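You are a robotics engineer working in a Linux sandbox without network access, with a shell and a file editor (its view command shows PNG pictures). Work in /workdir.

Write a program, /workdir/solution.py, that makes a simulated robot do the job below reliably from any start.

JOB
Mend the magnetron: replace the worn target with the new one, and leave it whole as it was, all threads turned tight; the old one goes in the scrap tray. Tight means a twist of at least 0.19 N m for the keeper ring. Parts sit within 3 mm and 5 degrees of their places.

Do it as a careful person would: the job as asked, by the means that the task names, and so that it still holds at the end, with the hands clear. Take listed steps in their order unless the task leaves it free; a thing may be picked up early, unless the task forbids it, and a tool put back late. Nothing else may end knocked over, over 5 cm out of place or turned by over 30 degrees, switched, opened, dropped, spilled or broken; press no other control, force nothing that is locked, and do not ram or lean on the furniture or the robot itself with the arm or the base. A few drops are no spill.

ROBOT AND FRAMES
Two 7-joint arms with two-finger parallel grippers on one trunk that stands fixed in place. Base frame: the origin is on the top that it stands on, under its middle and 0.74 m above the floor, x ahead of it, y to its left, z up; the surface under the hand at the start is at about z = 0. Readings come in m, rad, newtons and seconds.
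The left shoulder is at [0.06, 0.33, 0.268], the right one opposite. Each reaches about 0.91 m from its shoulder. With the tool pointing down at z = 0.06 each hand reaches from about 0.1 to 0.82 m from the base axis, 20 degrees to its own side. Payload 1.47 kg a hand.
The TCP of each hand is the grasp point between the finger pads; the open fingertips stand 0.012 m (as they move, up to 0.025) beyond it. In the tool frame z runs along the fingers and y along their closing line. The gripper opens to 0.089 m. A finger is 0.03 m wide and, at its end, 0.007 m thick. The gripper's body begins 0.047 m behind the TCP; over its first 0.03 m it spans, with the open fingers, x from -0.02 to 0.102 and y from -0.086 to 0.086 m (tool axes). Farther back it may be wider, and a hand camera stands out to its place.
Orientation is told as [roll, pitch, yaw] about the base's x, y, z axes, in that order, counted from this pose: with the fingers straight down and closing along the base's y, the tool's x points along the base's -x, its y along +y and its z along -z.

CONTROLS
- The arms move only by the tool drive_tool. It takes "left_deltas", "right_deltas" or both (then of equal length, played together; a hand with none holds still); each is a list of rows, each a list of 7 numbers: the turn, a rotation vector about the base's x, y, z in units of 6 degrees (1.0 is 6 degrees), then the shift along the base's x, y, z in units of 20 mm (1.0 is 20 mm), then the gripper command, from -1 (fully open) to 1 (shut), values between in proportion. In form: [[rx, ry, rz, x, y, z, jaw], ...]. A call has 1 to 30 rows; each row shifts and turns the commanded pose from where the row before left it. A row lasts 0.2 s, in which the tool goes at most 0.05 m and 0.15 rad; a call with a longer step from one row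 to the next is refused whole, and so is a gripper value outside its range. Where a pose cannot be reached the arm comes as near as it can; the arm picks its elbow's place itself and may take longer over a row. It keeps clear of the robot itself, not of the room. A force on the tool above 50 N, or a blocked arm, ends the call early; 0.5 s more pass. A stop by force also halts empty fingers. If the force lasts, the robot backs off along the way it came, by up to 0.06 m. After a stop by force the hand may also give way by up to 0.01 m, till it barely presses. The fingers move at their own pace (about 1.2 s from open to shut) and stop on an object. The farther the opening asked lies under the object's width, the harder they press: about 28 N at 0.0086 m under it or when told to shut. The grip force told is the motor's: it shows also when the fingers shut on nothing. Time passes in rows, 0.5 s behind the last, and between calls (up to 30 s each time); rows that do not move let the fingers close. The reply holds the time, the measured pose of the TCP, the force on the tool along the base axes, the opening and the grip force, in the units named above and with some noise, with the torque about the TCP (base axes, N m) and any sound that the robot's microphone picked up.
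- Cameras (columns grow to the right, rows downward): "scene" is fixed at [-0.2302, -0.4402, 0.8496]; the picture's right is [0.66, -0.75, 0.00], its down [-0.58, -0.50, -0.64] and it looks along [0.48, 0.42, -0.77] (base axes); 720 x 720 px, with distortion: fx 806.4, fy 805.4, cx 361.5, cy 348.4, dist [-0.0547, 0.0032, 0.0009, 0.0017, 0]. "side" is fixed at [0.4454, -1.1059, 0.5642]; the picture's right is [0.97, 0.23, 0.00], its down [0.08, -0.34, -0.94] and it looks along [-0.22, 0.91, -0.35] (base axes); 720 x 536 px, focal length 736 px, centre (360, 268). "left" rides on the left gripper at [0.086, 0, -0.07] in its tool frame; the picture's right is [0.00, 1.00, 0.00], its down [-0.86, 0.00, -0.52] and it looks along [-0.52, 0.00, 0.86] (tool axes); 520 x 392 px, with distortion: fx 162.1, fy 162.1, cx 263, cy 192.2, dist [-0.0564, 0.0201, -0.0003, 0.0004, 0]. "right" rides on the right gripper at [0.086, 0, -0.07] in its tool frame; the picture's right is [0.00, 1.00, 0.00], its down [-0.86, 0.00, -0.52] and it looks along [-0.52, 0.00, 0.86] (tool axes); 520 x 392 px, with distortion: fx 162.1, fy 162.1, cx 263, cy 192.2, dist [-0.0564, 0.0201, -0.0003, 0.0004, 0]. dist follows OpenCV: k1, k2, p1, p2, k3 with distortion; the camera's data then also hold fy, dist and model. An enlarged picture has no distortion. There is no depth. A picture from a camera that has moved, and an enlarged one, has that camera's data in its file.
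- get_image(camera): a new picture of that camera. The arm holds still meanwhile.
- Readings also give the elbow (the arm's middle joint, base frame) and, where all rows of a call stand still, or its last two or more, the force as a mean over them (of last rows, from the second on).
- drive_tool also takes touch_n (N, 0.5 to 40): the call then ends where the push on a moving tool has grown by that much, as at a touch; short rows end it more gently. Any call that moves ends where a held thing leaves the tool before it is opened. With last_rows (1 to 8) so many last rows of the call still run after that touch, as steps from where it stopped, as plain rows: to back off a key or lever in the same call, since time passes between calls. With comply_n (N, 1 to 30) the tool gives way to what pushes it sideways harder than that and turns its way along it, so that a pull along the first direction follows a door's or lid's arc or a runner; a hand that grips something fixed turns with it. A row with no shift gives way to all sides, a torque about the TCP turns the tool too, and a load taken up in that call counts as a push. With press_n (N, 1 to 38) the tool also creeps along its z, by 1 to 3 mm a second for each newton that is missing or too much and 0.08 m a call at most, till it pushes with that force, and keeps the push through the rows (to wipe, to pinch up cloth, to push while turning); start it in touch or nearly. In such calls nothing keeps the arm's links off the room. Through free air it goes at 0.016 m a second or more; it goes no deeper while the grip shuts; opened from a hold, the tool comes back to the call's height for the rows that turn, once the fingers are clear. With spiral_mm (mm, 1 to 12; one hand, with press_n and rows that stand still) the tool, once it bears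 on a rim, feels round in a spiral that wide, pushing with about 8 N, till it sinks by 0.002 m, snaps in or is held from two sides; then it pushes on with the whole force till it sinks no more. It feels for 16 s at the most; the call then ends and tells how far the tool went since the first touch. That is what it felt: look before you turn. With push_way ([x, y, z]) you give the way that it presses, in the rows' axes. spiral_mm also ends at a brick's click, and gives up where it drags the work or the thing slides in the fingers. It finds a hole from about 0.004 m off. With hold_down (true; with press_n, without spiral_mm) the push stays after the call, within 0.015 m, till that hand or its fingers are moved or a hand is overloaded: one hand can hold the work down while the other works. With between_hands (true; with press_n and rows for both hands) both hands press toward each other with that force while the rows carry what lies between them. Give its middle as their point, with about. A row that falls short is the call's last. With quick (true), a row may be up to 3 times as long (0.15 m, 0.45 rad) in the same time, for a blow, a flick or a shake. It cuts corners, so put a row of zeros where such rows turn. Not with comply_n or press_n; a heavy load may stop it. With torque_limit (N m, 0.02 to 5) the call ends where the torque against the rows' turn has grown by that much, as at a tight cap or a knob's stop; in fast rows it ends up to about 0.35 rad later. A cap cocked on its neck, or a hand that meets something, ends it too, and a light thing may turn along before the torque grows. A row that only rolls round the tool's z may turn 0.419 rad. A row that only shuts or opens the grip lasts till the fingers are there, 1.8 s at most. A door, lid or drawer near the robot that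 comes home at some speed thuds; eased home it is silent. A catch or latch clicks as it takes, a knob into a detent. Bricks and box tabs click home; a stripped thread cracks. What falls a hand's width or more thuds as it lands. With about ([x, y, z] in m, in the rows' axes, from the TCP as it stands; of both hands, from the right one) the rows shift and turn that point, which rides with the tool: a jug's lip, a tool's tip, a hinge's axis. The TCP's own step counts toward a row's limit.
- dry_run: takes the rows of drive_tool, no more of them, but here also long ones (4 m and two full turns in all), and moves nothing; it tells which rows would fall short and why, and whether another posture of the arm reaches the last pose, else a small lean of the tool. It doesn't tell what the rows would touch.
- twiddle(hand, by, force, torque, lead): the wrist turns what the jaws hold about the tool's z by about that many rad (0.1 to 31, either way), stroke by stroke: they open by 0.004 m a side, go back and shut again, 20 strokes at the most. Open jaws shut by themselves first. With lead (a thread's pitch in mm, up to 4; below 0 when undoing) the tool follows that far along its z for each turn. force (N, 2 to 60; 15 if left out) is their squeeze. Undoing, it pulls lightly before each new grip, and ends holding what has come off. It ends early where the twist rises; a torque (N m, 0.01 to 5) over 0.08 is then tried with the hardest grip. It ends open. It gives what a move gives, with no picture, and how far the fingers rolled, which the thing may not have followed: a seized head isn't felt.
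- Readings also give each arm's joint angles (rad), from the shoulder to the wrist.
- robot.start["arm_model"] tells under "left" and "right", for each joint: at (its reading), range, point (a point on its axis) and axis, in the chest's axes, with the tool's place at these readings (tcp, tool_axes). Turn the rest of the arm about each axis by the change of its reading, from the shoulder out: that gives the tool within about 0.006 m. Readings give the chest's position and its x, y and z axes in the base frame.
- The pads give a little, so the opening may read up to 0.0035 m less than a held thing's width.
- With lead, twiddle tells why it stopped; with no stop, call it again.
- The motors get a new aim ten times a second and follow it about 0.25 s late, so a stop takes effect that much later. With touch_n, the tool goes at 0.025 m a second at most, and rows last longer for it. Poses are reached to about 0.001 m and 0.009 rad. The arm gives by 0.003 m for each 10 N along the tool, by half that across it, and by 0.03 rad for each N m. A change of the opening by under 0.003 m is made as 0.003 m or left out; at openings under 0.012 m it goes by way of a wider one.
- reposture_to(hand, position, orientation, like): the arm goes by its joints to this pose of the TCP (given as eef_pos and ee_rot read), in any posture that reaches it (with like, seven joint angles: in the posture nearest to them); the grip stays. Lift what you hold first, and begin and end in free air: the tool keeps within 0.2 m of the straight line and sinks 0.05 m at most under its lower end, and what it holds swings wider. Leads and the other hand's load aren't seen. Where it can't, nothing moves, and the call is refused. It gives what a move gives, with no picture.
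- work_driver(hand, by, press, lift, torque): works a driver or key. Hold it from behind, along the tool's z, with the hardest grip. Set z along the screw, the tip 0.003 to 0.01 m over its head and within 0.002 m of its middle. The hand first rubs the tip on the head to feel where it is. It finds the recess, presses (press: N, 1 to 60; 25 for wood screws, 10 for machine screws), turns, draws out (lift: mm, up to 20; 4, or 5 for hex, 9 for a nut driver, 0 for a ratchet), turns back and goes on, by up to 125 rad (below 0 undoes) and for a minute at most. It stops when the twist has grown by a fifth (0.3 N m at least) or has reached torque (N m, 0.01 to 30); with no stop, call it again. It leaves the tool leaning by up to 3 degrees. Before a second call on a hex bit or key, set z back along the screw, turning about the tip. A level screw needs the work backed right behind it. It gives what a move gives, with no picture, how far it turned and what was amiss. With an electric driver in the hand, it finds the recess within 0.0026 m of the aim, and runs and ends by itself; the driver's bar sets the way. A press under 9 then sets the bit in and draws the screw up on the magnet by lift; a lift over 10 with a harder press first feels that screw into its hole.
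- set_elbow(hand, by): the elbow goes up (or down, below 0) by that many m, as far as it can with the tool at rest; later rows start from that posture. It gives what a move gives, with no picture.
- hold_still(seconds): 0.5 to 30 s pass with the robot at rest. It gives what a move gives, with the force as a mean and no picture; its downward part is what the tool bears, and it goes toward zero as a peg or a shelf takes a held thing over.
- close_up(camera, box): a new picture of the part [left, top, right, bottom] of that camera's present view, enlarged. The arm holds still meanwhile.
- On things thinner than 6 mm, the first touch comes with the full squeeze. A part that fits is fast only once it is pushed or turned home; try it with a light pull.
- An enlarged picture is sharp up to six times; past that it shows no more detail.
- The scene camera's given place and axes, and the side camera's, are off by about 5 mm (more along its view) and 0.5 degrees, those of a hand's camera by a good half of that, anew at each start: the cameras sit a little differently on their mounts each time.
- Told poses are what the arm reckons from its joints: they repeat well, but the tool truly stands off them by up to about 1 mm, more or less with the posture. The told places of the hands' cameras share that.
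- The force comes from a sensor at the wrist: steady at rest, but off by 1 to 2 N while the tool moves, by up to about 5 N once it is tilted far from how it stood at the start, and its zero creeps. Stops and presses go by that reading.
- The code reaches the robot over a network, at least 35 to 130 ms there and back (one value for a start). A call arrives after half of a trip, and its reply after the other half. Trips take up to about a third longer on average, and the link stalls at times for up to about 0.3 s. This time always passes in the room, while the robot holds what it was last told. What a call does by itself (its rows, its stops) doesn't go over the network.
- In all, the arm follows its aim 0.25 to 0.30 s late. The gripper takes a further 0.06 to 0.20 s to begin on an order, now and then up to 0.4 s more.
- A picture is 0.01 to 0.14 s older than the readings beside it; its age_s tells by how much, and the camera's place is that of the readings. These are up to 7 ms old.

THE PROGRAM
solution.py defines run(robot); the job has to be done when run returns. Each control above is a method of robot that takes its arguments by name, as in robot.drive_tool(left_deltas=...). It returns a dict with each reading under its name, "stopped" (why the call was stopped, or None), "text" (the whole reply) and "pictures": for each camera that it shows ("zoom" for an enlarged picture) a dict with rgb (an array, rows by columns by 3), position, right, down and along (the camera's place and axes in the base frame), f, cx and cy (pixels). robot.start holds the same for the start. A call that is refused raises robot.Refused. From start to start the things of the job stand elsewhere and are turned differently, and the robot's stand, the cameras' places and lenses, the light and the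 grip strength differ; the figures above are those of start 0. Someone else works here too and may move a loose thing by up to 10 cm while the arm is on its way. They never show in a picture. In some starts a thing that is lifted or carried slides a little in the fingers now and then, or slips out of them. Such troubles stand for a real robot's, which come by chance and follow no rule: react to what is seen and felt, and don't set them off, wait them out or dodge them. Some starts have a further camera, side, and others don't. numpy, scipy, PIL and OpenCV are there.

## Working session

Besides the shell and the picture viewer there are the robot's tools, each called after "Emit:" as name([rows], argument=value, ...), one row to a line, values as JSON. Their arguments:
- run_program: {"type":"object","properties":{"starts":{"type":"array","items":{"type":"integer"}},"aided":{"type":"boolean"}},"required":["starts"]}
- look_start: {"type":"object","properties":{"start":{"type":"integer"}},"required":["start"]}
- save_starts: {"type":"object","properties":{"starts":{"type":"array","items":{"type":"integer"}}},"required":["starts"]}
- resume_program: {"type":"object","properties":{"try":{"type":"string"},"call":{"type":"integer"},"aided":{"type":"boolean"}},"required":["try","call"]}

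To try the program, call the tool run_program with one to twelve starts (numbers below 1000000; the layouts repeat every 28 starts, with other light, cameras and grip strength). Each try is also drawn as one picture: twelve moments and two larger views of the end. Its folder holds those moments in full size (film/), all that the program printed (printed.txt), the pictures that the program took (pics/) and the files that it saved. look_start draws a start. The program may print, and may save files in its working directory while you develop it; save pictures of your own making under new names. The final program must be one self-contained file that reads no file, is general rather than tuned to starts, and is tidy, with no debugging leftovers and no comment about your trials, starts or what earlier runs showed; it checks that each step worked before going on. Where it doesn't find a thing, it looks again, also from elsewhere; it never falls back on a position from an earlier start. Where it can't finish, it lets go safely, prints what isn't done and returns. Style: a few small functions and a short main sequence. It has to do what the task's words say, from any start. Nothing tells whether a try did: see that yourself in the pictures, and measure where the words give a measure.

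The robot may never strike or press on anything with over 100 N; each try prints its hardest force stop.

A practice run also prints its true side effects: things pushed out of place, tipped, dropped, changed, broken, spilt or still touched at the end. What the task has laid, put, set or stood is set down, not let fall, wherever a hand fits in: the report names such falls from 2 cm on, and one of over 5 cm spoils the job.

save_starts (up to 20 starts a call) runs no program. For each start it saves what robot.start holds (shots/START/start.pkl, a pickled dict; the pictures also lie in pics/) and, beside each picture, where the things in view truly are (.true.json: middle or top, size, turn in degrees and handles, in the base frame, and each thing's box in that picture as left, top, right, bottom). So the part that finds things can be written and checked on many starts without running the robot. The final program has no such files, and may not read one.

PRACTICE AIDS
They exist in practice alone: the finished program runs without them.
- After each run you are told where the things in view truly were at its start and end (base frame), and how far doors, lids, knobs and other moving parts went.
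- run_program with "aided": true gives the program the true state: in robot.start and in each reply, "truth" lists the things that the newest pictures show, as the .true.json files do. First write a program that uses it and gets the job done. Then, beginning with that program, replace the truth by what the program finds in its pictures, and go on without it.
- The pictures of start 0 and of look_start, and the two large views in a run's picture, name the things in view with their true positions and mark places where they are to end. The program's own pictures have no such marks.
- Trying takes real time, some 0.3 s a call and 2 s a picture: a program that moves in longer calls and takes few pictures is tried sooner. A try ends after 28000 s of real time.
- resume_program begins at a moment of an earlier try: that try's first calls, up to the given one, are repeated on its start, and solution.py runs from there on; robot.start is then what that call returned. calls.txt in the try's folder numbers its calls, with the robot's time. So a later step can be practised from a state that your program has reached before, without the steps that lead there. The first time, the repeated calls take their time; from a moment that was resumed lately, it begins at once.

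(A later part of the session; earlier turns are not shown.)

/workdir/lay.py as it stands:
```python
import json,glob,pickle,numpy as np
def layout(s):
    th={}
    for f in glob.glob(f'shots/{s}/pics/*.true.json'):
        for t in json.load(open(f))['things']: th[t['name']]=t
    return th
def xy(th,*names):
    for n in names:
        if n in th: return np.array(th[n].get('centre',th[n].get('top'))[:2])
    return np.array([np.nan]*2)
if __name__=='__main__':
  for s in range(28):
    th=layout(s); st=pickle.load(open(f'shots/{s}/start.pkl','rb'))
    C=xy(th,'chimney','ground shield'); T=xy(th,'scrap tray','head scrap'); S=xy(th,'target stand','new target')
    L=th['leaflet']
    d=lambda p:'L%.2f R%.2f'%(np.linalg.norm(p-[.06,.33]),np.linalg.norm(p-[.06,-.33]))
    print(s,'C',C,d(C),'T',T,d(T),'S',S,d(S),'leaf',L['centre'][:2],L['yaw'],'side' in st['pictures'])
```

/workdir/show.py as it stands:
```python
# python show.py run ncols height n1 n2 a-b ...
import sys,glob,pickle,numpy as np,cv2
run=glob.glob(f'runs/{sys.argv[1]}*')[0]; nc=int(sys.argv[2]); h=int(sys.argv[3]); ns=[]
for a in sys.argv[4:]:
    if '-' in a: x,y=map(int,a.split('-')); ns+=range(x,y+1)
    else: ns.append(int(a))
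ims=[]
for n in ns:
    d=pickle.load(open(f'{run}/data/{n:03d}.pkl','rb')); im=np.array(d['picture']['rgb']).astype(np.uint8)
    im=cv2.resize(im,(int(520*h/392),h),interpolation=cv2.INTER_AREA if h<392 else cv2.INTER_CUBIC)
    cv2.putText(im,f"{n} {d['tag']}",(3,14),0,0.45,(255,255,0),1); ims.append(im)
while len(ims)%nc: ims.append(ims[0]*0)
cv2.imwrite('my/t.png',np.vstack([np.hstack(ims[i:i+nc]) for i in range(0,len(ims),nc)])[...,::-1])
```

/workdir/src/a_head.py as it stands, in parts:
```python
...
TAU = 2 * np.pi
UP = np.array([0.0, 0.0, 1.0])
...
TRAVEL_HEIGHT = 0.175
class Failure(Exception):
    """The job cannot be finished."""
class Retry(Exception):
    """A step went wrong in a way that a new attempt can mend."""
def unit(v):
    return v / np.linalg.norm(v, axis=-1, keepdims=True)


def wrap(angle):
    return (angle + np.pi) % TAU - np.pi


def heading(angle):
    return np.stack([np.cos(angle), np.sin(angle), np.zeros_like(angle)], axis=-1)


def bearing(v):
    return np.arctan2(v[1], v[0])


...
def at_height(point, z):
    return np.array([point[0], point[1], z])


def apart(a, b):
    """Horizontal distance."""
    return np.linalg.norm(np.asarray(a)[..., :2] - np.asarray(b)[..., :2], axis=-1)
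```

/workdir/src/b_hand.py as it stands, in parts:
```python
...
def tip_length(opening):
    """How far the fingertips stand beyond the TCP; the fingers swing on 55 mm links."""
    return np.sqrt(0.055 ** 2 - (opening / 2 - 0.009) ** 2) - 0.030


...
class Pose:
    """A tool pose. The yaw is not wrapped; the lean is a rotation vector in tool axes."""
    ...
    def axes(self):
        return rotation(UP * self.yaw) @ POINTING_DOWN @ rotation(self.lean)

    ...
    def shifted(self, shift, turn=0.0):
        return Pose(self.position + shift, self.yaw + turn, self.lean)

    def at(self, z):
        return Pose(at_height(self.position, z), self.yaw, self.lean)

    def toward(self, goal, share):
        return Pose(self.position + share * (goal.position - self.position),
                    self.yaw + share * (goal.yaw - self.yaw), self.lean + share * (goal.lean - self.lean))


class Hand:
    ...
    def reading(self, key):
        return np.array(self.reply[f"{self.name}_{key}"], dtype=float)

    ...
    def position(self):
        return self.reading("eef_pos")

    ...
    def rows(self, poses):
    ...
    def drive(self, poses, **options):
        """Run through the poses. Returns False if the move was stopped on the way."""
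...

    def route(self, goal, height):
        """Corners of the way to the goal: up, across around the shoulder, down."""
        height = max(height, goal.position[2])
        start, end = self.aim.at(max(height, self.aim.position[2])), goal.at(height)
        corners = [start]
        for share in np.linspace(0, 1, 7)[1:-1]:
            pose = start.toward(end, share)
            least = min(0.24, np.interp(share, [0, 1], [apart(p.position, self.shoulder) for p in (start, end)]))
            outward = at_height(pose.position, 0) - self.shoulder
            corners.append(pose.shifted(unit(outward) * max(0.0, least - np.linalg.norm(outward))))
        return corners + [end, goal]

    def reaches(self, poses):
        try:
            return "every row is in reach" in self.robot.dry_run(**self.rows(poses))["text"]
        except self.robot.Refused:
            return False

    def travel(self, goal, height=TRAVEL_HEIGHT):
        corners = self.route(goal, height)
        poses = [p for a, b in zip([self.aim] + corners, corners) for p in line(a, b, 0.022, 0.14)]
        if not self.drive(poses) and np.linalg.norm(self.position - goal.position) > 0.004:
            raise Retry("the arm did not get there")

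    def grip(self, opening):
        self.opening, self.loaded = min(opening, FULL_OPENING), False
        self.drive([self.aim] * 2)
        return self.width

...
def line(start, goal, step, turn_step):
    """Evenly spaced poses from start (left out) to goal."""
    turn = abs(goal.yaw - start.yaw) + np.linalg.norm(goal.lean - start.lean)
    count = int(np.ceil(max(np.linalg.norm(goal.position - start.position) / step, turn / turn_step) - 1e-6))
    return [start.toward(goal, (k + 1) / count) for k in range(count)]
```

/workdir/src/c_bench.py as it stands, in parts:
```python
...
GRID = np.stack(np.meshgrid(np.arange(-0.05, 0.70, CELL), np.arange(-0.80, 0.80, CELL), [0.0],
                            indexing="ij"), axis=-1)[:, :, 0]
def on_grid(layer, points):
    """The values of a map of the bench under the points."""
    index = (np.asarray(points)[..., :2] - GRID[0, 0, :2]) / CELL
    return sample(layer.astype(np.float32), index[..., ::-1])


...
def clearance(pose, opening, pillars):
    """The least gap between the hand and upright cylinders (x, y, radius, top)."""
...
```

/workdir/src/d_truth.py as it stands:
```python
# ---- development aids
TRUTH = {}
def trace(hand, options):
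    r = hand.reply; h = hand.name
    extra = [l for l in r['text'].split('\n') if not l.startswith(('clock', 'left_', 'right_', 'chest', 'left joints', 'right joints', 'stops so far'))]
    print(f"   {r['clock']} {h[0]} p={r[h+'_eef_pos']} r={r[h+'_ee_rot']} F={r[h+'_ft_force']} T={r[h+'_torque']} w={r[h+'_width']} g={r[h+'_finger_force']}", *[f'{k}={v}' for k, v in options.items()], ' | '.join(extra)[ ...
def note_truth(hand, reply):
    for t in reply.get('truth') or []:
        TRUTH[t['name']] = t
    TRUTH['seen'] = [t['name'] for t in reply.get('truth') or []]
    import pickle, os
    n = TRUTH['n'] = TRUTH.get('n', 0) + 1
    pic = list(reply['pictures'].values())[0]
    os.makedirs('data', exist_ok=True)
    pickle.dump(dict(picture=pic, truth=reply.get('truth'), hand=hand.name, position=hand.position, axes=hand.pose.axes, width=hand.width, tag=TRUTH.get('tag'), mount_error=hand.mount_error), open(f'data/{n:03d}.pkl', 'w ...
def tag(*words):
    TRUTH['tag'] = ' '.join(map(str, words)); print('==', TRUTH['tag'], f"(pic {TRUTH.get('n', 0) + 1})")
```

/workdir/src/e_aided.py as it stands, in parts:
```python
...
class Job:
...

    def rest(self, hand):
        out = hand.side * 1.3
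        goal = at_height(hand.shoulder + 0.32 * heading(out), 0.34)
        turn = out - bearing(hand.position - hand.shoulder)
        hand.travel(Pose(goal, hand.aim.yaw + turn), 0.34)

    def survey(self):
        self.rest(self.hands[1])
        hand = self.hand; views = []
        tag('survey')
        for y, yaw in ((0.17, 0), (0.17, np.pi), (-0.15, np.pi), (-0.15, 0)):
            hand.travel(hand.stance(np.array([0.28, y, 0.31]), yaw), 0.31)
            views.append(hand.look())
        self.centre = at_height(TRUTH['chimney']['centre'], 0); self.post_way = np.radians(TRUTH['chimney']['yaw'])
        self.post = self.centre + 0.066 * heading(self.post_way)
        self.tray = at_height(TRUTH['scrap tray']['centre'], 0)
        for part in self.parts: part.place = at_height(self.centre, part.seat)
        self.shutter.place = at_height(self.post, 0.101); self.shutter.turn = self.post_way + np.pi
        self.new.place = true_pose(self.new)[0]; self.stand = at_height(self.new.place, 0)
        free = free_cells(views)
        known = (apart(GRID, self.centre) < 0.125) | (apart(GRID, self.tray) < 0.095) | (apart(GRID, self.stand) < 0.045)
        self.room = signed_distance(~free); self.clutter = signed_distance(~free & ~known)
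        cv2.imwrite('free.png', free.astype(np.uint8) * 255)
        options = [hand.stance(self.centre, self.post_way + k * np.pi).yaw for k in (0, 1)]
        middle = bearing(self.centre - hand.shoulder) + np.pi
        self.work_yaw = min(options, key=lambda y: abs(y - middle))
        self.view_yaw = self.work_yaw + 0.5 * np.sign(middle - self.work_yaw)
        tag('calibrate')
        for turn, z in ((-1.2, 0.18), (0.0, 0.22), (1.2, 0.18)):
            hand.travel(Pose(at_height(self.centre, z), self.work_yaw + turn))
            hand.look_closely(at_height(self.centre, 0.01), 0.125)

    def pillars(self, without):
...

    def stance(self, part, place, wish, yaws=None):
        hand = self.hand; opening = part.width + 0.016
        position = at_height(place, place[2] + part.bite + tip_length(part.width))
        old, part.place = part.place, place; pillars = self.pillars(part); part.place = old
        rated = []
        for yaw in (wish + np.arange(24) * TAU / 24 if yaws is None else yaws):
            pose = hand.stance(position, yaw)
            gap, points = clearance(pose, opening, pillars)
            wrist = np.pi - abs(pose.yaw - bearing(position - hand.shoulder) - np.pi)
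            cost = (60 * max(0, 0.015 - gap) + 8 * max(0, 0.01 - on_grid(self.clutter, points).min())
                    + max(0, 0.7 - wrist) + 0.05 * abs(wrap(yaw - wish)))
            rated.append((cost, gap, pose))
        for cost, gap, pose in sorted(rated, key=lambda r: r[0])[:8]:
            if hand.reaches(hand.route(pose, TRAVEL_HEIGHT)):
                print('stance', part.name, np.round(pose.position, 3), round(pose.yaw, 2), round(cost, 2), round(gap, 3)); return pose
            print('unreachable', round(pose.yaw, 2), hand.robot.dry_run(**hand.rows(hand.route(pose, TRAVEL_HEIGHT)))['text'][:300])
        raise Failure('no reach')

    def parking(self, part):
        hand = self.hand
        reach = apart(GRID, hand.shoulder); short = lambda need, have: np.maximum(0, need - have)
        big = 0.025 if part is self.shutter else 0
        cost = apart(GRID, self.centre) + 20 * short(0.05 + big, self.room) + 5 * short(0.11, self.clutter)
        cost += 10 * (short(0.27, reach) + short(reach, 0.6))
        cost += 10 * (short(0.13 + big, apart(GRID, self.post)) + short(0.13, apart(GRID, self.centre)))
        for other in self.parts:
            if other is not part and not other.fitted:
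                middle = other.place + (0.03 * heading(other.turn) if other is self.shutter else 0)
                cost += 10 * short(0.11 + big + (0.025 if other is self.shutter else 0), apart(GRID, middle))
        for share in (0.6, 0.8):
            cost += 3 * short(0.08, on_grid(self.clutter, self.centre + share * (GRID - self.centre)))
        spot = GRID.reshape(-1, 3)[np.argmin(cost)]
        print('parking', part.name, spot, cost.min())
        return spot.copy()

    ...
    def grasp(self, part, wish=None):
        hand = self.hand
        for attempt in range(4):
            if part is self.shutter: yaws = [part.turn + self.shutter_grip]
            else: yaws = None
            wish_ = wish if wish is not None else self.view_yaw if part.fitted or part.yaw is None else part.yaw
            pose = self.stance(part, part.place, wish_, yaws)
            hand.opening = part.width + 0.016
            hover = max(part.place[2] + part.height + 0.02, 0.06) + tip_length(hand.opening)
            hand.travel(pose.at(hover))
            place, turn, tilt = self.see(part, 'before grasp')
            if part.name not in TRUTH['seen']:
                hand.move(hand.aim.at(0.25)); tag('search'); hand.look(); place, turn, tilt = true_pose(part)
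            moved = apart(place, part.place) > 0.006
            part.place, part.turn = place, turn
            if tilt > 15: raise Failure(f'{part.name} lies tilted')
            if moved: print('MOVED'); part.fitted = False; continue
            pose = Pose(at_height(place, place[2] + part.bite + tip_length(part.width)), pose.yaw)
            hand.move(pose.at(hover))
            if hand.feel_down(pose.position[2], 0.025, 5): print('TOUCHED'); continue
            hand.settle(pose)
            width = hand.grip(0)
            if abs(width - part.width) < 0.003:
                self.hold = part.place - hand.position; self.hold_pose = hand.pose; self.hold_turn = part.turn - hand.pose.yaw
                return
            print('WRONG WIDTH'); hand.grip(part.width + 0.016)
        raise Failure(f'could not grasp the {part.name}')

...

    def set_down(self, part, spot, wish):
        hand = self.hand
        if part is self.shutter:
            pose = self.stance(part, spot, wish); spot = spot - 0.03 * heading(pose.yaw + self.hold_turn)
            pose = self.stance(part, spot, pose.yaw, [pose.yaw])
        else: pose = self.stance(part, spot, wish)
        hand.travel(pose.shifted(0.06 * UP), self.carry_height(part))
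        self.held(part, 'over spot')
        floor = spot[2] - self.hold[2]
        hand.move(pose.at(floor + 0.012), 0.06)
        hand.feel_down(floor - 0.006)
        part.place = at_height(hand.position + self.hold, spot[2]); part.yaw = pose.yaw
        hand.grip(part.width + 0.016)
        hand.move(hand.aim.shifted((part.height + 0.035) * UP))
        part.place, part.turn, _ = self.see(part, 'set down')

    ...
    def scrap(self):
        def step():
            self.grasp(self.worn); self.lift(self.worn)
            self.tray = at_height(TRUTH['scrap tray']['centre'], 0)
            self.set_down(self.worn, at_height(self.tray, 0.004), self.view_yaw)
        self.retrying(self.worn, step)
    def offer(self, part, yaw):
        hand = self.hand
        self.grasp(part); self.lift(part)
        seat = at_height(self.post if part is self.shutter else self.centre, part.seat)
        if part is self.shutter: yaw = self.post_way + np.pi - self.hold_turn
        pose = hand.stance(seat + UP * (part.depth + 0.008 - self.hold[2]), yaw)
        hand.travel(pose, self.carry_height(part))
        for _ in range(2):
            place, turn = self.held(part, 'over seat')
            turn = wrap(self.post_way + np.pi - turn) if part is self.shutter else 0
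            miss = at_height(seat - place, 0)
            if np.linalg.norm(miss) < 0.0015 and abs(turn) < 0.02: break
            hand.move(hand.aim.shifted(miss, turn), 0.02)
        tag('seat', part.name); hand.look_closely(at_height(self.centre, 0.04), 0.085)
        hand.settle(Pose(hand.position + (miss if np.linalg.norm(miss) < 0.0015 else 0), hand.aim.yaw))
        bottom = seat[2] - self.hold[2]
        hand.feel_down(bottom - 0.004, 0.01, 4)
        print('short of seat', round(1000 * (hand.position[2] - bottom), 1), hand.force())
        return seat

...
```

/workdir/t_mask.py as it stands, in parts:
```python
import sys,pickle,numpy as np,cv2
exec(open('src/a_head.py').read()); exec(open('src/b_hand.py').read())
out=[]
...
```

```bash
cd /workdir && python lay.py; cat runs/012_start1/printed.txt | grep -v '^   ' | head -150; cat exp.py; nproc
```

```text
0 C [ 0.21 -0.02] L0.38 R0.34 T [0.215 0.18 ] L0.22 R0.53 S [ 0.067 -0.162] L0.49 R0.17 leaf [0.502, -0.114] -93.0 True
1 C [ 0.21 -0.02] L0.38 R0.34 T [0.215 0.18 ] L0.22 R0.53 S [ 0.139 -0.171] L0.51 R0.18 leaf [0.519, -0.125] -86.0 True
2 C [ 0.21 -0.02] L0.38 R0.34 T [0.215 0.18 ] L0.22 R0.53 S [ 0.07  -0.175] L0.51 R0.16 leaf [0.505, -0.057] -103.0 True
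3 C [ 0.21 -0.02] L0.38 R0.34 T [0.215 0.18 ] L0.22 R0.53 S [ 0.076 -0.137] L0.47 R0.19 leaf [0.493, -0.112] -101.0 True
4 C [ 0.21 -0.12] L0.47 R0.26 T [0.215 0.08 ] L0.29 R0.44 S [ 0.309 -0.196] L0.58 R0.28 leaf [0.505, -0.276] -88.0 True
5 C [0.26 0.23] L0.22 R0.59 T [0.265 0.43 ] L0.23 R0.79 S [0.322 0.069] L0.37 R0.48 leaf [0.498, 0.254] -84.0 True
6 C [0.26 0.23] L0.22 R0.59 T [0.265 0.43 ] L0.23 R0.79 S [0.156 0.172] L0.18 R0.51 leaf [0.497, 0.24] -100.0 True
7 C [ 0.21 -0.12] L0.47 R0.26 T [0.215 0.08 ] L0.29 R0.44 S [ 0.242 -0.319] L0.67 R0.18 leaf [0.457, -0.358] -70.0 True
8 C [ 0.21 -0.02] L0.38 R0.34 T [0.215 0.18 ] L0.22 R0.53 S [ 0.194 -0.143] L0.49 R0.23 leaf [0.506, 0.014] -98.0 True
9 C [0.26 0.13] L0.28 R0.50 T [0.265 0.33 ] L0.21 R0.69 S [ 0.132 -0.033] L0.37 R0.31 leaf [0.528, 0.098] -85.0 True
10 C [ 0.21 -0.02] L0.38 R0.34 T [0.215 0.18 ] L0.22 R0.53 S [ 0.249 -0.22 ] L0.58 R0.22 leaf [0.53, -0.113] -91.0 True
11 C [ 0.21 -0.07] L0.43 R0.30 T [0.215 0.13 ] L0.25 R0.49 S [ 0.077 -0.121] L0.45 R0.21 leaf [0.445, -0.259] -107.0 True
12 C [0.26 0.13] L0.28 R0.50 T [0.265 0.33 ] L0.21 R0.69 S [ 0.213 -0.023] L0.38 R0.34 leaf [0.533, -0.003] -95.0 True
13 C [0.26 0.13] L0.28 R0.50 T [0.265 0.33 ] L0.21 R0.69 S [0.127 0.042] L0.30 R0.38 leaf [0.501, 0.073] -72.0 True
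14 C [0.26 0.13] L0.28 R0.50 T [0.265 0.33 ] L0.21 R0.69 S [ 0.182 -0.079] L0.43 R0.28 leaf [0.497, -0.04] -95.0 True
15 C [0.26 0.23] L0.22 R0.59 T [0.265 0.43 ] L0.23 R0.79 S [0.334 0.09 ] L0.36 R0.50 leaf [0.505, 0.058] -87.0 True
16 C [ 0.16 -0.17] L0.51 R0.19 T [0.165 0.03 ] L0.32 R0.38 S [ 0.207 -0.378] L0.72 R0.15 leaf [0.355, -0.364] -90.0 True
17 C [0.26 0.13] L0.28 R0.50 T [0.265 0.33 ] L0.21 R0.69 S [ 0.167 -0.014] L0.36 R0.33 leaf [0.511, -0.037] -88.0 True
18 C [ 0.21 -0.12] L0.47 R0.26 T [0.215 0.08 ] L0.29 R0.44 S [ 0.312 -0.235] L0.62 R0.27 leaf [0.519, -0.087] -86.0 True
19 C [0.26 0.23] L0.22 R0.59 T [0.265 0.43 ] L0.23 R0.79 S [0.218 0.105] L0.27 R0.46 leaf [0.471, 0.242] -91.0 True
20 C [0.26 0.23] L0.22 R0.59 T [0.265 0.43 ] L0.23 R0.79 S [0.112 0.123] L0.21 R0.46 leaf [0.452, 0.245] -89.0 True
21 C [ 0.21 -0.02] L0.38 R0.34 T [0.215 0.18 ] L0.22 R0.53 S [ 0.173 -0.243] L0.58 R0.14 leaf [0.541, -0.138] -89.0 True
22 C [0.26 0.23] L0.22 R0.59 T [0.265 0.43 ] L0.23 R0.79 S [0.219 0.087] L0.29 R0.45 leaf [0.512, 0.023] -70.0 True
23 C [ 0.21 -0.02] L0.38 R0.34 T [0.215 0.18 ] L0.22 R0.53 S [ 0.333 -0.213] L0.61 R0.30 leaf [0.529, -0.16] -89.0 True
24 C [ 0.21 -0.02] L0.38 R0.34 T [0.215 0.18 ] L0.22 R0.53 S [ 0.204 -0.223] L0.57 R0.18 leaf [0.502, -0.203] -99.0 True
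25 C [0.26 0.13] L0.28 R0.50 T [0.265 0.33 ] L0.21 R0.69 S [ 0.173 -0.001] L0.35 R0.35 leaf [0.5, -0.004] -71.0 True
26 C [0.21 0.03] L0.34 R0.39 T [0.215 0.23 ] L0.18 R0.58 S [ 0.093 -0.137] L0.47 R0.20 leaf [0.528, 0.028] -93.0 True
27 C [ 0.21 -0.07] L0.43 R0.30 T [0.215 0.13 ] L0.25 R0.49 S [ 0.096 -0.135] L0.47 R0.20 leaf [0.501, -0.057] -91.0 True
== survey (pic 1)
== calibrate (pic 5)
stance shutter [ 0.21  -0.086  0.144] 3.14 0.23 0.012
== before grasp shutter (pic 8)
truth shutter [ 0.21   -0.0855  0.101 ] 90 tilt 0 off [0.  0.5 0. ] True
== gripped shutter (pic 9)
truth shutter [ 0.21   -0.0855  0.101 ] 90 tilt 0 off [ 0.  0. -0.] True
== lifted shutter (pic 10)
truth shutter [ 0.21   -0.0855  0.127 ] 90 tilt 0 off [0.1 0.  0.3] True
parking shutter [ 0.32  -0.195  0.   ] 0.2081202713811216
stance shutter [ 0.32  -0.195  0.043] 2.88 0.01 0.089
stance shutter [ 0.312 -0.224  0.043] 2.88 0.0 0.101
== over spot shutter (pic 11)
truth shutter [ 0.3132 -0.2253  0.06  ] 76 tilt 0 off [ 0.1 -0.7 -0.3] True
== spot (pic 12)
== set down shutter (pic 13)
truth shutter [ 0.3132 -0.2253  0.    ] 76 tilt 0 off [-0.3  0.   0. ] True
stance chimney [ 0.21  -0.02   0.104] 2.07 0.0 0.034
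== before grasp chimney (pic 14)
truth chimney [ 0.21  -0.02   0.075] 90 tilt 0 off [0. 0. 0.] True
== gripped chimney (pic 15)
truth chimney [ 0.21  -0.02   0.075] 90 tilt 0 off [0. 0. 0.] True
== lifted chimney (pic 16)
truth chimney [ 0.21  -0.02   0.091] 90 tilt 0 off [ 0.1  0.2 -0.8] True
parking chimney [0.31  0.095 0.   ] 0.17277218425704322
stance chimney [0.31  0.095 0.029] 2.07 0.0 0.027
== over spot chimney (pic 17)
truth chimney [0.31  0.095 0.06 ] 90 tilt 0 off [0.1 0.2 0.8] True
== spot (pic 18)
== set down chimney (pic 19)
truth chimney [0.31  0.095 0.   ] 90 tilt 0 off [ 0.  -0.3  0. ] True
stance ground shield [ 0.21  -0.02   0.079] 2.07 0.06 0.014
== before grasp ground shield (pic 20)
truth ground shield [ 0.21  -0.02   0.032] 90 tilt 0 off [0. 0. 0.] True
== gripped ground shield (pic 21)
truth ground shield [ 0.21  -0.02   0.032] 90 tilt 0 off [0. 0. 0.] True
== lifted ground shield (pic 22)
truth ground shield [ 0.21  -0.019  0.083] 90 tilt 0 off [0.3 0.5 0.1] True
parking ground shield [ 0.335 -0.055  0.   ] 0.25086446991217376
stance ground shield [ 0.335 -0.055  0.047] 2.07 0.02 0.029
== over spot ground shield (pic 23)
truth ground shield [ 0.335 -0.055  0.06 ] 90 tilt 0 off [-0.4 -0.2  0.5] True
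== spot (pic 24)
== set down ground shield (pic 25)
truth ground shield [ 0.335 -0.055  0.   ] 90 tilt 0 off [ 0.5 -0.4  0. ] True
stance keeper ring [ 0.21 -0.02  0.08] 0.87 0.01 0.015
== before grasp keeper ring (pic 26)
truth keeper ring [ 0.21   -0.02    0.0545] 90 tilt 0 off [ 0.   0.  -0.5] True
== gripped keeper ring (pic 27)
truth keeper ring [ 0.21   -0.02    0.0545] 90 tilt 0 off [0. 0. 0.] True
STROKES 10
== gripped keeper ring (pic 28)
truth keeper ring [ 0.209  -0.021   0.0605] 109 tilt 0 off [-0.9 -0.4  0.7] True
== lifted keeper ring (pic 29)
truth keeper ring [ 0.21   -0.02    0.0815] 109 tilt 0 off [0.6 0.6 0.7] True
parking keeper ring [0.33  0.205 0.   ] 0.25500000000000056
stance keeper ring [0.33  0.205 0.025] 2.07 0.0 0.041
== over spot keeper ring (pic 30)
truth keeper ring [0.33   0.205  0.0605] 67 tilt 0 off [ 0.1 -0.2 -0.4] True
== spot (pic 31)
== set down keeper ring (pic 32)
truth keeper ring [0.33   0.205  0.0005] 67 tilt 0 off [-0.1 -0.2  0.5] True
stance worn target [ 0.21  -0.02   0.087] 2.07 0.0 0.022
== before grasp worn target (pic 33)
truth worn target [ 0.21 -0.02  0.06] 90 tilt 0 off [0. 0. 0.] True
== gripped worn target (pic 34)
truth worn target [ 0.21 -0.02  0.06] 90 tilt 0 off [0. 0. 0.] True
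== lifted worn target (pic 35)
truth worn target [ 0.21 -0.02  0.07] 90 tilt 0 off [ 0.4 -0.4  0.4] True
stance worn target [0.215 0.18  0.031] 2.07 0.0 0.038
== over spot worn target (pic 36)
truth worn target [0.215 0.18  0.064] 90 tilt 0 off [-0.1 -0.3 -0.1] True
== spot (pic 37)
== set down worn target (pic 38)
truth worn target [0.215 0.18  0.004] 90 tilt 0 off [-0.4  1.   0. ] True
stance new target [ 0.139 -0.171  0.052] 2.07 0.0 0.031
== before grasp new target (pic 39)
truth new target [ 0.139 -0.171  0.026] 78 tilt 0 off [0. 0. 0.] True
== gripped new target (pic 40)
truth new target [ 0.139 -0.171  0.026] 78 tilt 0 off [0. 0. 0.] True
== lifted new target (pic 41)
truth new target [ 0.139 -0.171  0.036] 78 tilt 0 off [-0.2 -0.5 -0.4] True
== over seat new target (pic 42)
truth new target [ 0.21  -0.02   0.071] 78 tilt 0 off [-0.6  0.1  0.8] True
== seat new target (pic 43)
short of seat 0.6 [-0.1  0.2  0. ]
== touched down new target (pic 44)
truth new target [ 0.21 -0.02  0.06] 78 tilt 0 off [ 1.1  0.1 -0.6] True
== fitted new target (pic 45)
truth new target [ 0.21 -0.02  0.06] 78 tilt 0 off [0. 0. 0.] True
stance keeper ring [0.33  0.205 0.026] 2.07 0.0 0.041
== before grasp keeper ring (pic 46)
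truth keeper ring [0.33   0.205  0.0005] 67 tilt 0 off [0. 0. 0.] True
== gripped keeper ring (pic 47)
truth keeper ring [0.33   0.205  0.0005] 67 tilt 0 off [0. 0. 0.] True
== lifted keeper ring (pic 48)
truth keeper ring [0.331  0.205  0.0205] 67 tilt 0 off [ 0.7 -0.2 -0.2] True
== over seat keeper ring (pic 49)
truth keeper ring [ 0.21   -0.02    0.0755] 94 tilt 0 off [-1.2  0.9 -0. ] True
== seat keeper ring (pic 50)
short of seat 3.0 [ 0.2  0.4 -0.8]
== touched down keeper ring (pic 51)
truth keeper ring [ 0.21   -0.02    0.0595] 93 tilt 0 off [ 0.5 -0.5  0.1] True
torque [-0.04 -0.03  0.02]
torque [ 0.01 -0.01 -0.01]
torque [-0.02 -0.01 -0.04]
torque [ 0.   -0.1   0.03]
torque [-0.01 -0.03 -0.05]
torque [-0.01  0.   -0.02]
torque [ 0.02 -0.02 -0.04]
torque [ 0.   -0.04  0.04]
torque [-0.01 -0.04  0.03]
torque [ 0.03 -0.01 -0.04]
torque [ 0.04 -0.01 -0.18]
STROKES 11
== fitted keeper ring (pic 52)
truth keeper ring [ 0.21   -0.02    0.0545] 352 tilt 0 off [ 0.   0.  -0.5] True
stance ground shield [ 0.335 -0.055  0.047] 2.07 0.02 0.029
== before grasp ground shield (pic 53)
truth ground shield [ 0.335 -0.055  0.   ] 90 tilt 0 off [0. 0. 0.] True
== gripped ground shield (pic 54)
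truth ground shield [ 0.335 -0.055  0.   ] 90 tilt 0 off [0. 0. 0.] True
== lifted ground shield (pic 55)
truth ground shield [ 0.335 -0.055  0.047] 90 tilt 0 off [-0.1 -0.2 -0.6] True
== over seat ground shield (pic 56)
truth ground shield [ 0.209 -0.019  0.08 ] 90 tilt 0 off [-0.5  0.6  0.3] True
== seat ground shield (pic 57)
short of seat 1.3 [ 0.2 -0.3 -2.3]
== touched down ground shield (pic 58)
truth ground shield [ 0.21  -0.02   0.034] 90 tilt 0 off [ 0.1 -0.2  0.4] True
== before push ground shield (pic 59)
truth ground shield [ 0.21  -0.02   0.033] 90 tilt 0 off [0. 0. 1.] True
RETRY ground shield the part left the fingers
== dropped ground shield (pic 60)
now at {'name': 'ground shield', 'centre': [0.21, -0.02, 0.057], 'size': [0.059, 0.059, 0.05], 'yaw': -90.0, 'tilt': 0, 'foot_top_z': [0.032, 0.082]} True
stance ground shield [ 0.21  -0.02   0.079] 2.07 0.06 0.014
== before grasp ground shield (pic 62)
truth ground shield [ 0.21  -0.02   0.032] 90 tilt 0 off [0. 0. 0.] True
== gripped ground shield (pic 63)
truth ground shield [ 0.21  -0.02   0.032] 90 tilt 0 off [ 0.  0. -0.] True
== lifted ground shield (pic 64)
truth ground shield [ 0.21 -0.02  0.08] 89 tilt 0 off [ 0.7 -0.4 -0.1] True
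== over seat ground shield (pic 65)
truth ground shield [ 0.21 -0.02  0.08] 89 tilt 0 off [-0.1  0.5  0. ] True
== seat ground shield (pic 66)
short of seat 1.6 [ 0.8 -0.5 -2.5]
== touched down ground shield (pic 67)
truth ground shield [ 0.21  -0.02   0.034] 89 tilt 0 off [-0.2 -0.5  0.3] True
== before push ground shield (pic 68)
truth ground shield [ 0.21  -0.02   0.033] 89 tilt 0 off [0. 0. 1.] True
KEYS=[[0.3683, 0.1344], [0.3811, 0.0899], [0.441, 0.1435], [0.4258, 0.1821], [0.3679, 0.1347], [0.3806, 0.0917]]

import pickle
def trace(*a): pass
HARD=[(0.067,-0.162),(0.07,-0.175),(0.173,-0.243),(0.207,-0.378),(0.242,-0.319),(0.139,-0.171),(0.16,-0.17),(0.16,-0.236)]
def elbow(h,by):
    t=h.reply['clock']; h.reply=h.robot.set_elbow(hand=h.name,by=by)
    print('  elbow',by,h.reading('joint angles'),h.reading('elbow'),round(h.reply['clock']-t,1),np.round(1000*(h.position-h.aim.position),1),[l for l in h.reply['text'].split('\n') if not l.startswith(('clock','left','right','chest'))])
def code(t): 
    c='.' if 'every row' in t else 'b' if "robot's body" in t else 'a' if 'other arm' in t else 's' if 'itself' in t else 'r'
    return c.upper() if 'another posture' in t else c
def yaws(hand,p,H=0.175):
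    s=''
    for rel in np.radians(np.arange(30,331,30)):
        goal=hand.stance(p,bearing(p-hand.shoulder)+rel)
        try: s+=code(hand.robot.dry_run(**hand.rows(hand.route(goal,H)))['text'])
        except hand.robot.Refused as e: s+='!'
    return s
def park(idle,az,r=0.52,z=0.34):
    out=idle.side*az
    idle.travel(Pose(at_height(idle.shoulder+r*heading(out),z),idle.aim.yaw+out-bearing(idle.position-idle.shoulder)),z)
    elbow(idle,0.3)
def run(robot):
    k=int(np.argmin([apart(q,robot.start['left_eef_pos']) for q in KEYS]))
    L,R=Hand(robot,'left'),Hand(robot,'right')
    if k<3:
        park(R,[1.57,1.57,1.0][k])
        if k==1: park(R,2.3)
        L.opening=0.054
        p=np.array([0.28,0.0,0.31]); L.travel(L.stance(p,bearing(p-L.shoulder)+np.pi),0.31); L.move(L.aim.at(0.175)); elbow(L,0.3)
        for q in HARD: print(q,yaws(L,at_height(q,0.052 if q[0]!=0.16 else 0.08)),yaws(L,at_height(q,0.052),0.11))
    else:
        park(L,1.57); R.opening=0.054
        for q in [HARD[0:2],HARD[2:3]+HARD[6:7],HARD[3:4]][k-3]:
            p=at_height(q,0.052); out=bearing(p-R.shoulder)
            R.travel(R.stance(at_height(R.shoulder+0.25*heading(out),0.31),out+np.pi),0.31); elbow(R,0.3)
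            print(q,'far',yaws(R,p))
            try: R.travel(R.stance(at_height(q,0.2),out+np.pi),0.2)
            except Retry: print('no hover',R.reply['text'][:200])
            print(R.reading('joint angles'),yaws(R,p))
            for i in range(4):
                elbow(R,-0.06); print(yaws(R,p))
2
```

```bash
cd /workdir && python show.py 012 4 300 1-20
```

```text
(no output)
```

View /workdir/my/t.png

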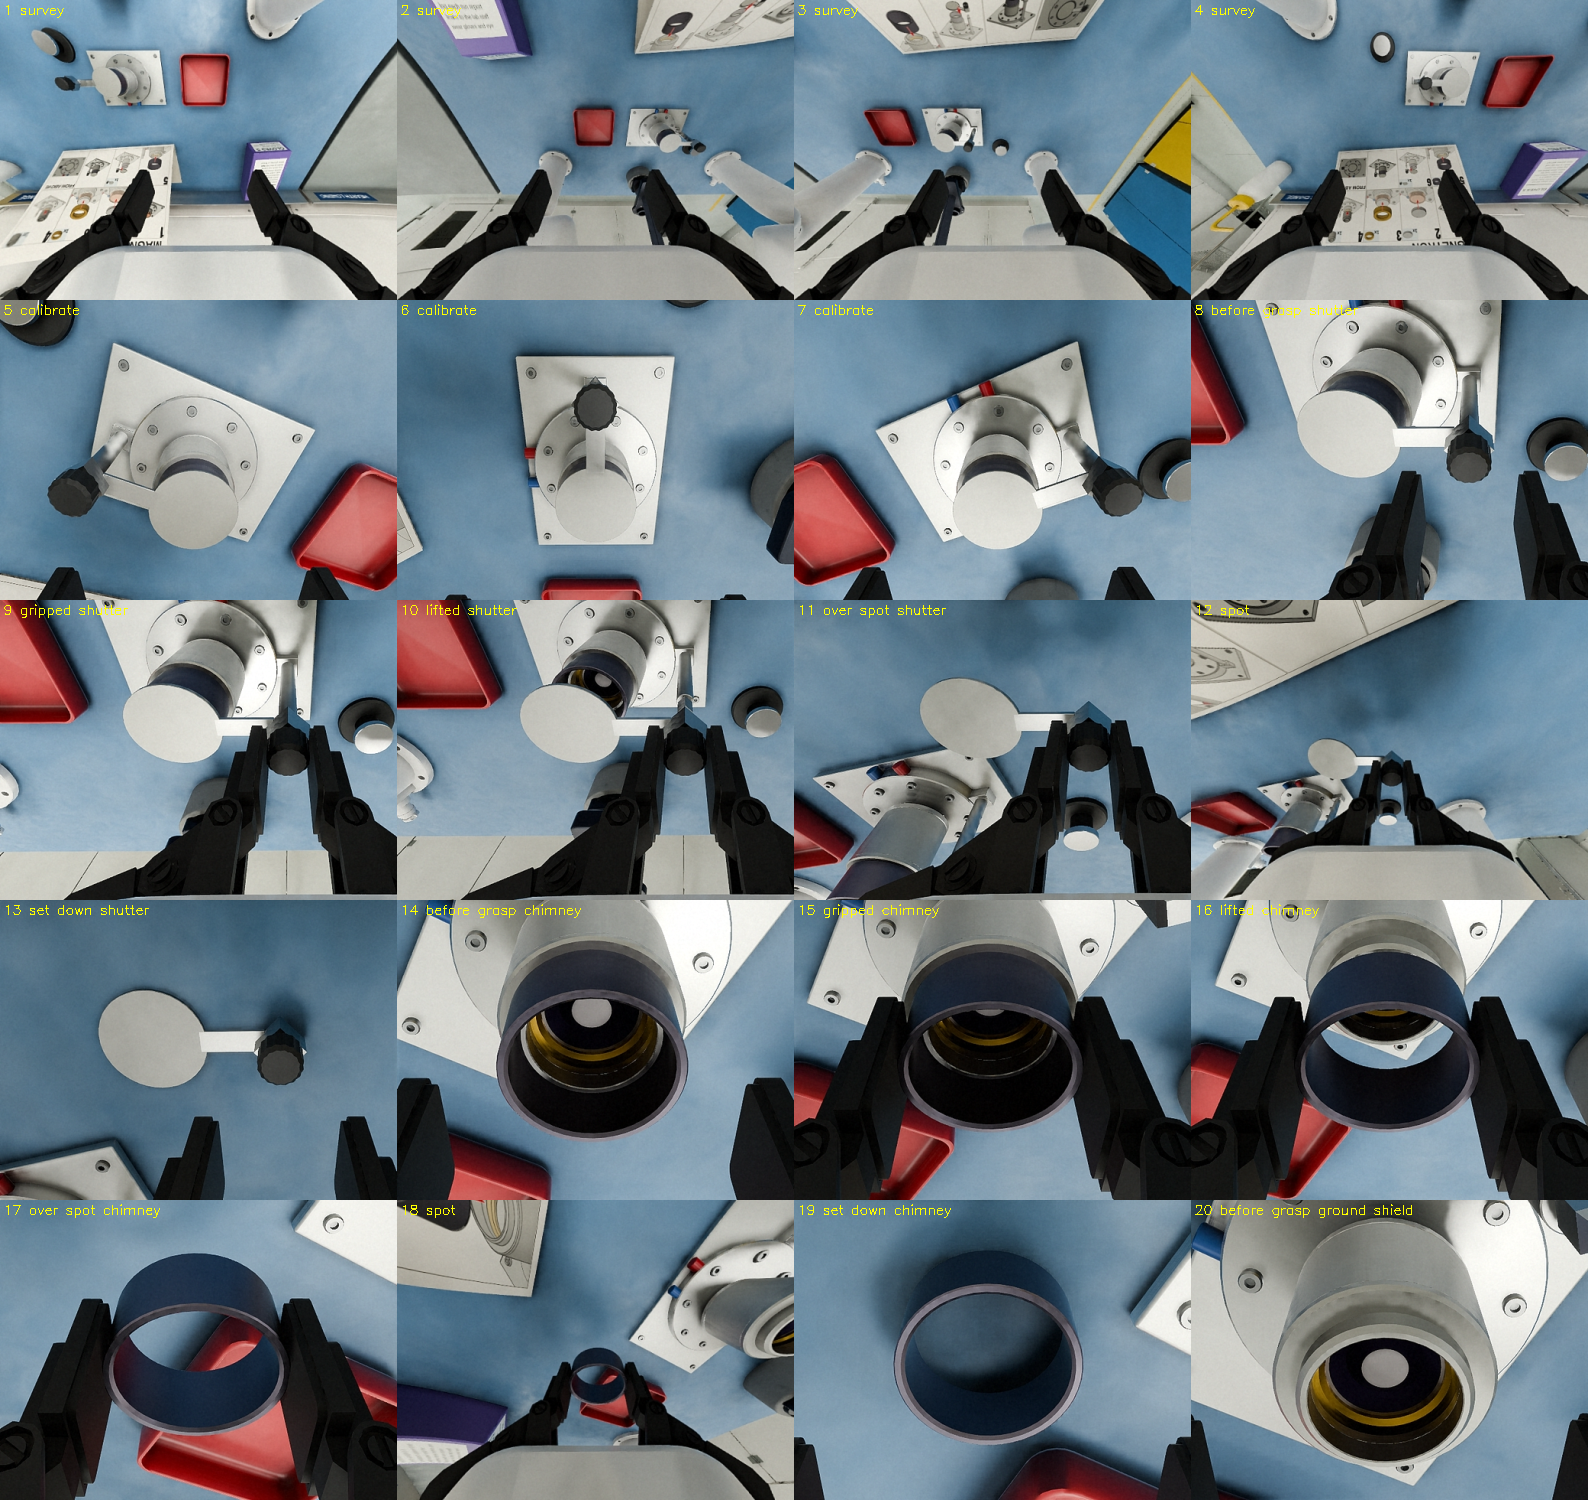

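```bash
cd /workdir && python - <<'EOF'
import re
p='src/b_hand.py'; s=open(p).read()
old=s[s.index("    def route(self, goal, height):"):s.index("    def reaches(self, poses):")]
new='''    def route(self, goal, height):
        """Corners of the way to the goal: up, across around the shoulder, down."""
        height = max(height, goal.position[2])
        start, end = self.aim.at(max(height, self.aim.position[2])), goal.at(height)
        corners = []
        for share in np.linspace(0, 1, 7):
            pose = start.toward(end, share)
            least = min(0.24, np.interp(share, [0, 1], [apart(p.position, self.shoulder) for p in (start, end)]))
            outward = at_height(pose.position, 0) - self.shoulder
            span = np.linalg.norm(outward)
            corners.append(pose.shifted(unit(outward) * (max(span, least) - span)))
        return corners + [goal]

    def raise_elbow(self):
        """Keep the elbow over the line from shoulder to hand, where it is out of the way."""
        if abs(self.reading("joint angles")[4]) > 0.2:
            self.reply = self.robot.set_elbow(hand=self.name, by=0.3)

'''
s=s.replace(old,new)
old=s[s.index("    def travel(self, goal, height=TRAVEL_HEIGHT):"):s.index("    def grip(self, opening):")]
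new='''    def travel(self, goal, height=TRAVEL_HEIGHT):
        *corners, goal = self.route(goal, height)
        for leg in (corners, [goal]):
            poses = [p for a, b in zip([self.aim] + leg, leg) for p in line(a, b, 0.022, 0.14)]
            if not self.drive(poses) and np.linalg.norm(self.position - leg[-1].position) > 0.004:
                raise Retry("the arm did not get there")
            if leg is corners:
                self.raise_elbow()

'''
s=s.replace(old,new)
open(p,'w').write(s)

p='src/e_aided.py'; s=open(p).read()
old=s[s.index("    def rest(self, hand):"):s.index("    def survey(self):")]
new='''    def rest(self, hand):
        out = hand.side * np.pi / 2
        goal = at_height(hand.shoulder + 0.52 * heading(out), 0.34)
        turn = out - bearing(hand.position - hand.shoulder)
        hand.travel(Pose(goal, hand.aim.yaw + turn), 0.34)

'''
s=s.replace(old,new)
old=s[s.index("    def stance(self, part, place, wish, yaws=None):"):s.index("    def parking(self, part):")]
new='''    def grasp_pose(self, part, place, yaw, lean):
        pose = Pose(np.array(place), yaw, np.array([0, lean, 0]))
        return pose.shifted((part.bite + 0.008 * abs(lean)) * UP - tip_length(part.width) * pose.axes[:, 2])

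    def stance(self, part, place, wish, yaws=None, leans=(0, 0.07, -0.07, 0.14, -0.14, 0.24, -0.24)):
        hand = self.hand; opening = part.width + 0.016
        old, part.place = part.place, place; pillars = self.pillars(part); part.place = old
        for lean in leans:
            rated = []
            for yaw in (wish + np.arange(24) * TAU / 24 if yaws is None else yaws):
                pose = self.grasp_pose(part, place, hand.stance(place, yaw).yaw, lean)
                gap, points = clearance(pose, opening, pillars)
                wrist = np.pi - abs(pose.yaw - bearing(place - hand.shoulder) - np.pi)
                cost = (60 * max(0, 0.015 - gap) + 8 * max(0, 0.01 - on_grid(self.clutter, points).min())
                        + max(0, 0.7 - wrist) + 0.05 * abs(wrap(yaw - wish)))
                far = apart(pose.position - 0.247 * pose.axes[:, 2], hand.shoulder)
                if gap > 0.002 and far < 0.70: rated.append((cost, gap, pose))
            for cost, gap, pose in sorted(rated, key=lambda r: r[0])[:14]:
                if hand.reaches(hand.route(pose, TRAVEL_HEIGHT)):
                    print('stance', part.name, np.round(pose.position, 3), round(pose.yaw, 2), 'lean', lean, round(cost, 2), round(gap, 3)); return pose
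                print('unreachable', round(pose.yaw, 2), lean, hand.robot.dry_run(**hand.rows(hand.route(pose, TRAVEL_HEIGHT)))['text'][:200].replace('\\n', ' '))
        raise Failure('no reach')

'''
s=s.replace(old,new)
s=s.replace("cost += 10 * (short(0.27, reach) + short(reach, 0.6))","cost += 10 * (short(0.27, reach) + short(reach, 0.6) + short(0.23, apart(GRID, self.hands[1].shoulder)))")
s=s.replace("pose = Pose(at_height(place, place[2] + part.bite + tip_length(part.width)), pose.yaw)","pose = self.grasp_pose(part, place, pose.yaw, pose.lean[1])")
s=s.replace("""            pose = self.stance(part, spot, wish); spot = spot - 0.03 * heading(pose.yaw + self.hold_turn)
            pose = self.stance(part, spot, pose.yaw, [pose.yaw])
        else: pose = self.stance(part, spot, wish)""","""            pose = self.stance(part, spot, wish, None, leans); spot = spot - 0.03 * heading(pose.yaw + self.hold_turn)
            pose = self.stance(part, spot, pose.yaw, [pose.yaw], leans)
        else: pose = self.stance(part, spot, wish, None, leans)""")
s=s.replace("""    def set_down(self, part, spot, wish):
        hand = self.hand
""","""    def set_down(self, part, spot, wish):
        hand = self.hand; leans = [hand.aim.lean[1]]
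""")
s=s.replace("""        pose = hand.stance(seat + UP * (part.depth + 0.008 - self.hold[2]), yaw)
""","""        pose = hand.stance(seat, yaw); pose.lean = hand.aim.lean
        pose = pose.shifted(UP * (part.depth + 0.008) - pose.axes @ self.hold_pose.axes.T @ self.hold)
""")
s=s.replace("self.set_down(self.worn, at_height(self.tray, 0.004), self.view_yaw)","""out = self.tray - self.hand.shoulder
            self.set_down(self.worn, at_height(self.tray + unit(out) * min(0.02, max(0, 0.22 - np.linalg.norm(out))), 0.004), self.view_yaw)""")
open(p,'w').write(s)
EOF
cat > build.sh <<'EOF'
cd /workdir; cat src/a_head.py src/b_hand.py src/c_bench.py src/d_truth.py src/e_aided.py > solution.py; python -m py_compile solution.py
EOF
sh build.sh
```

```text
(no output)
```

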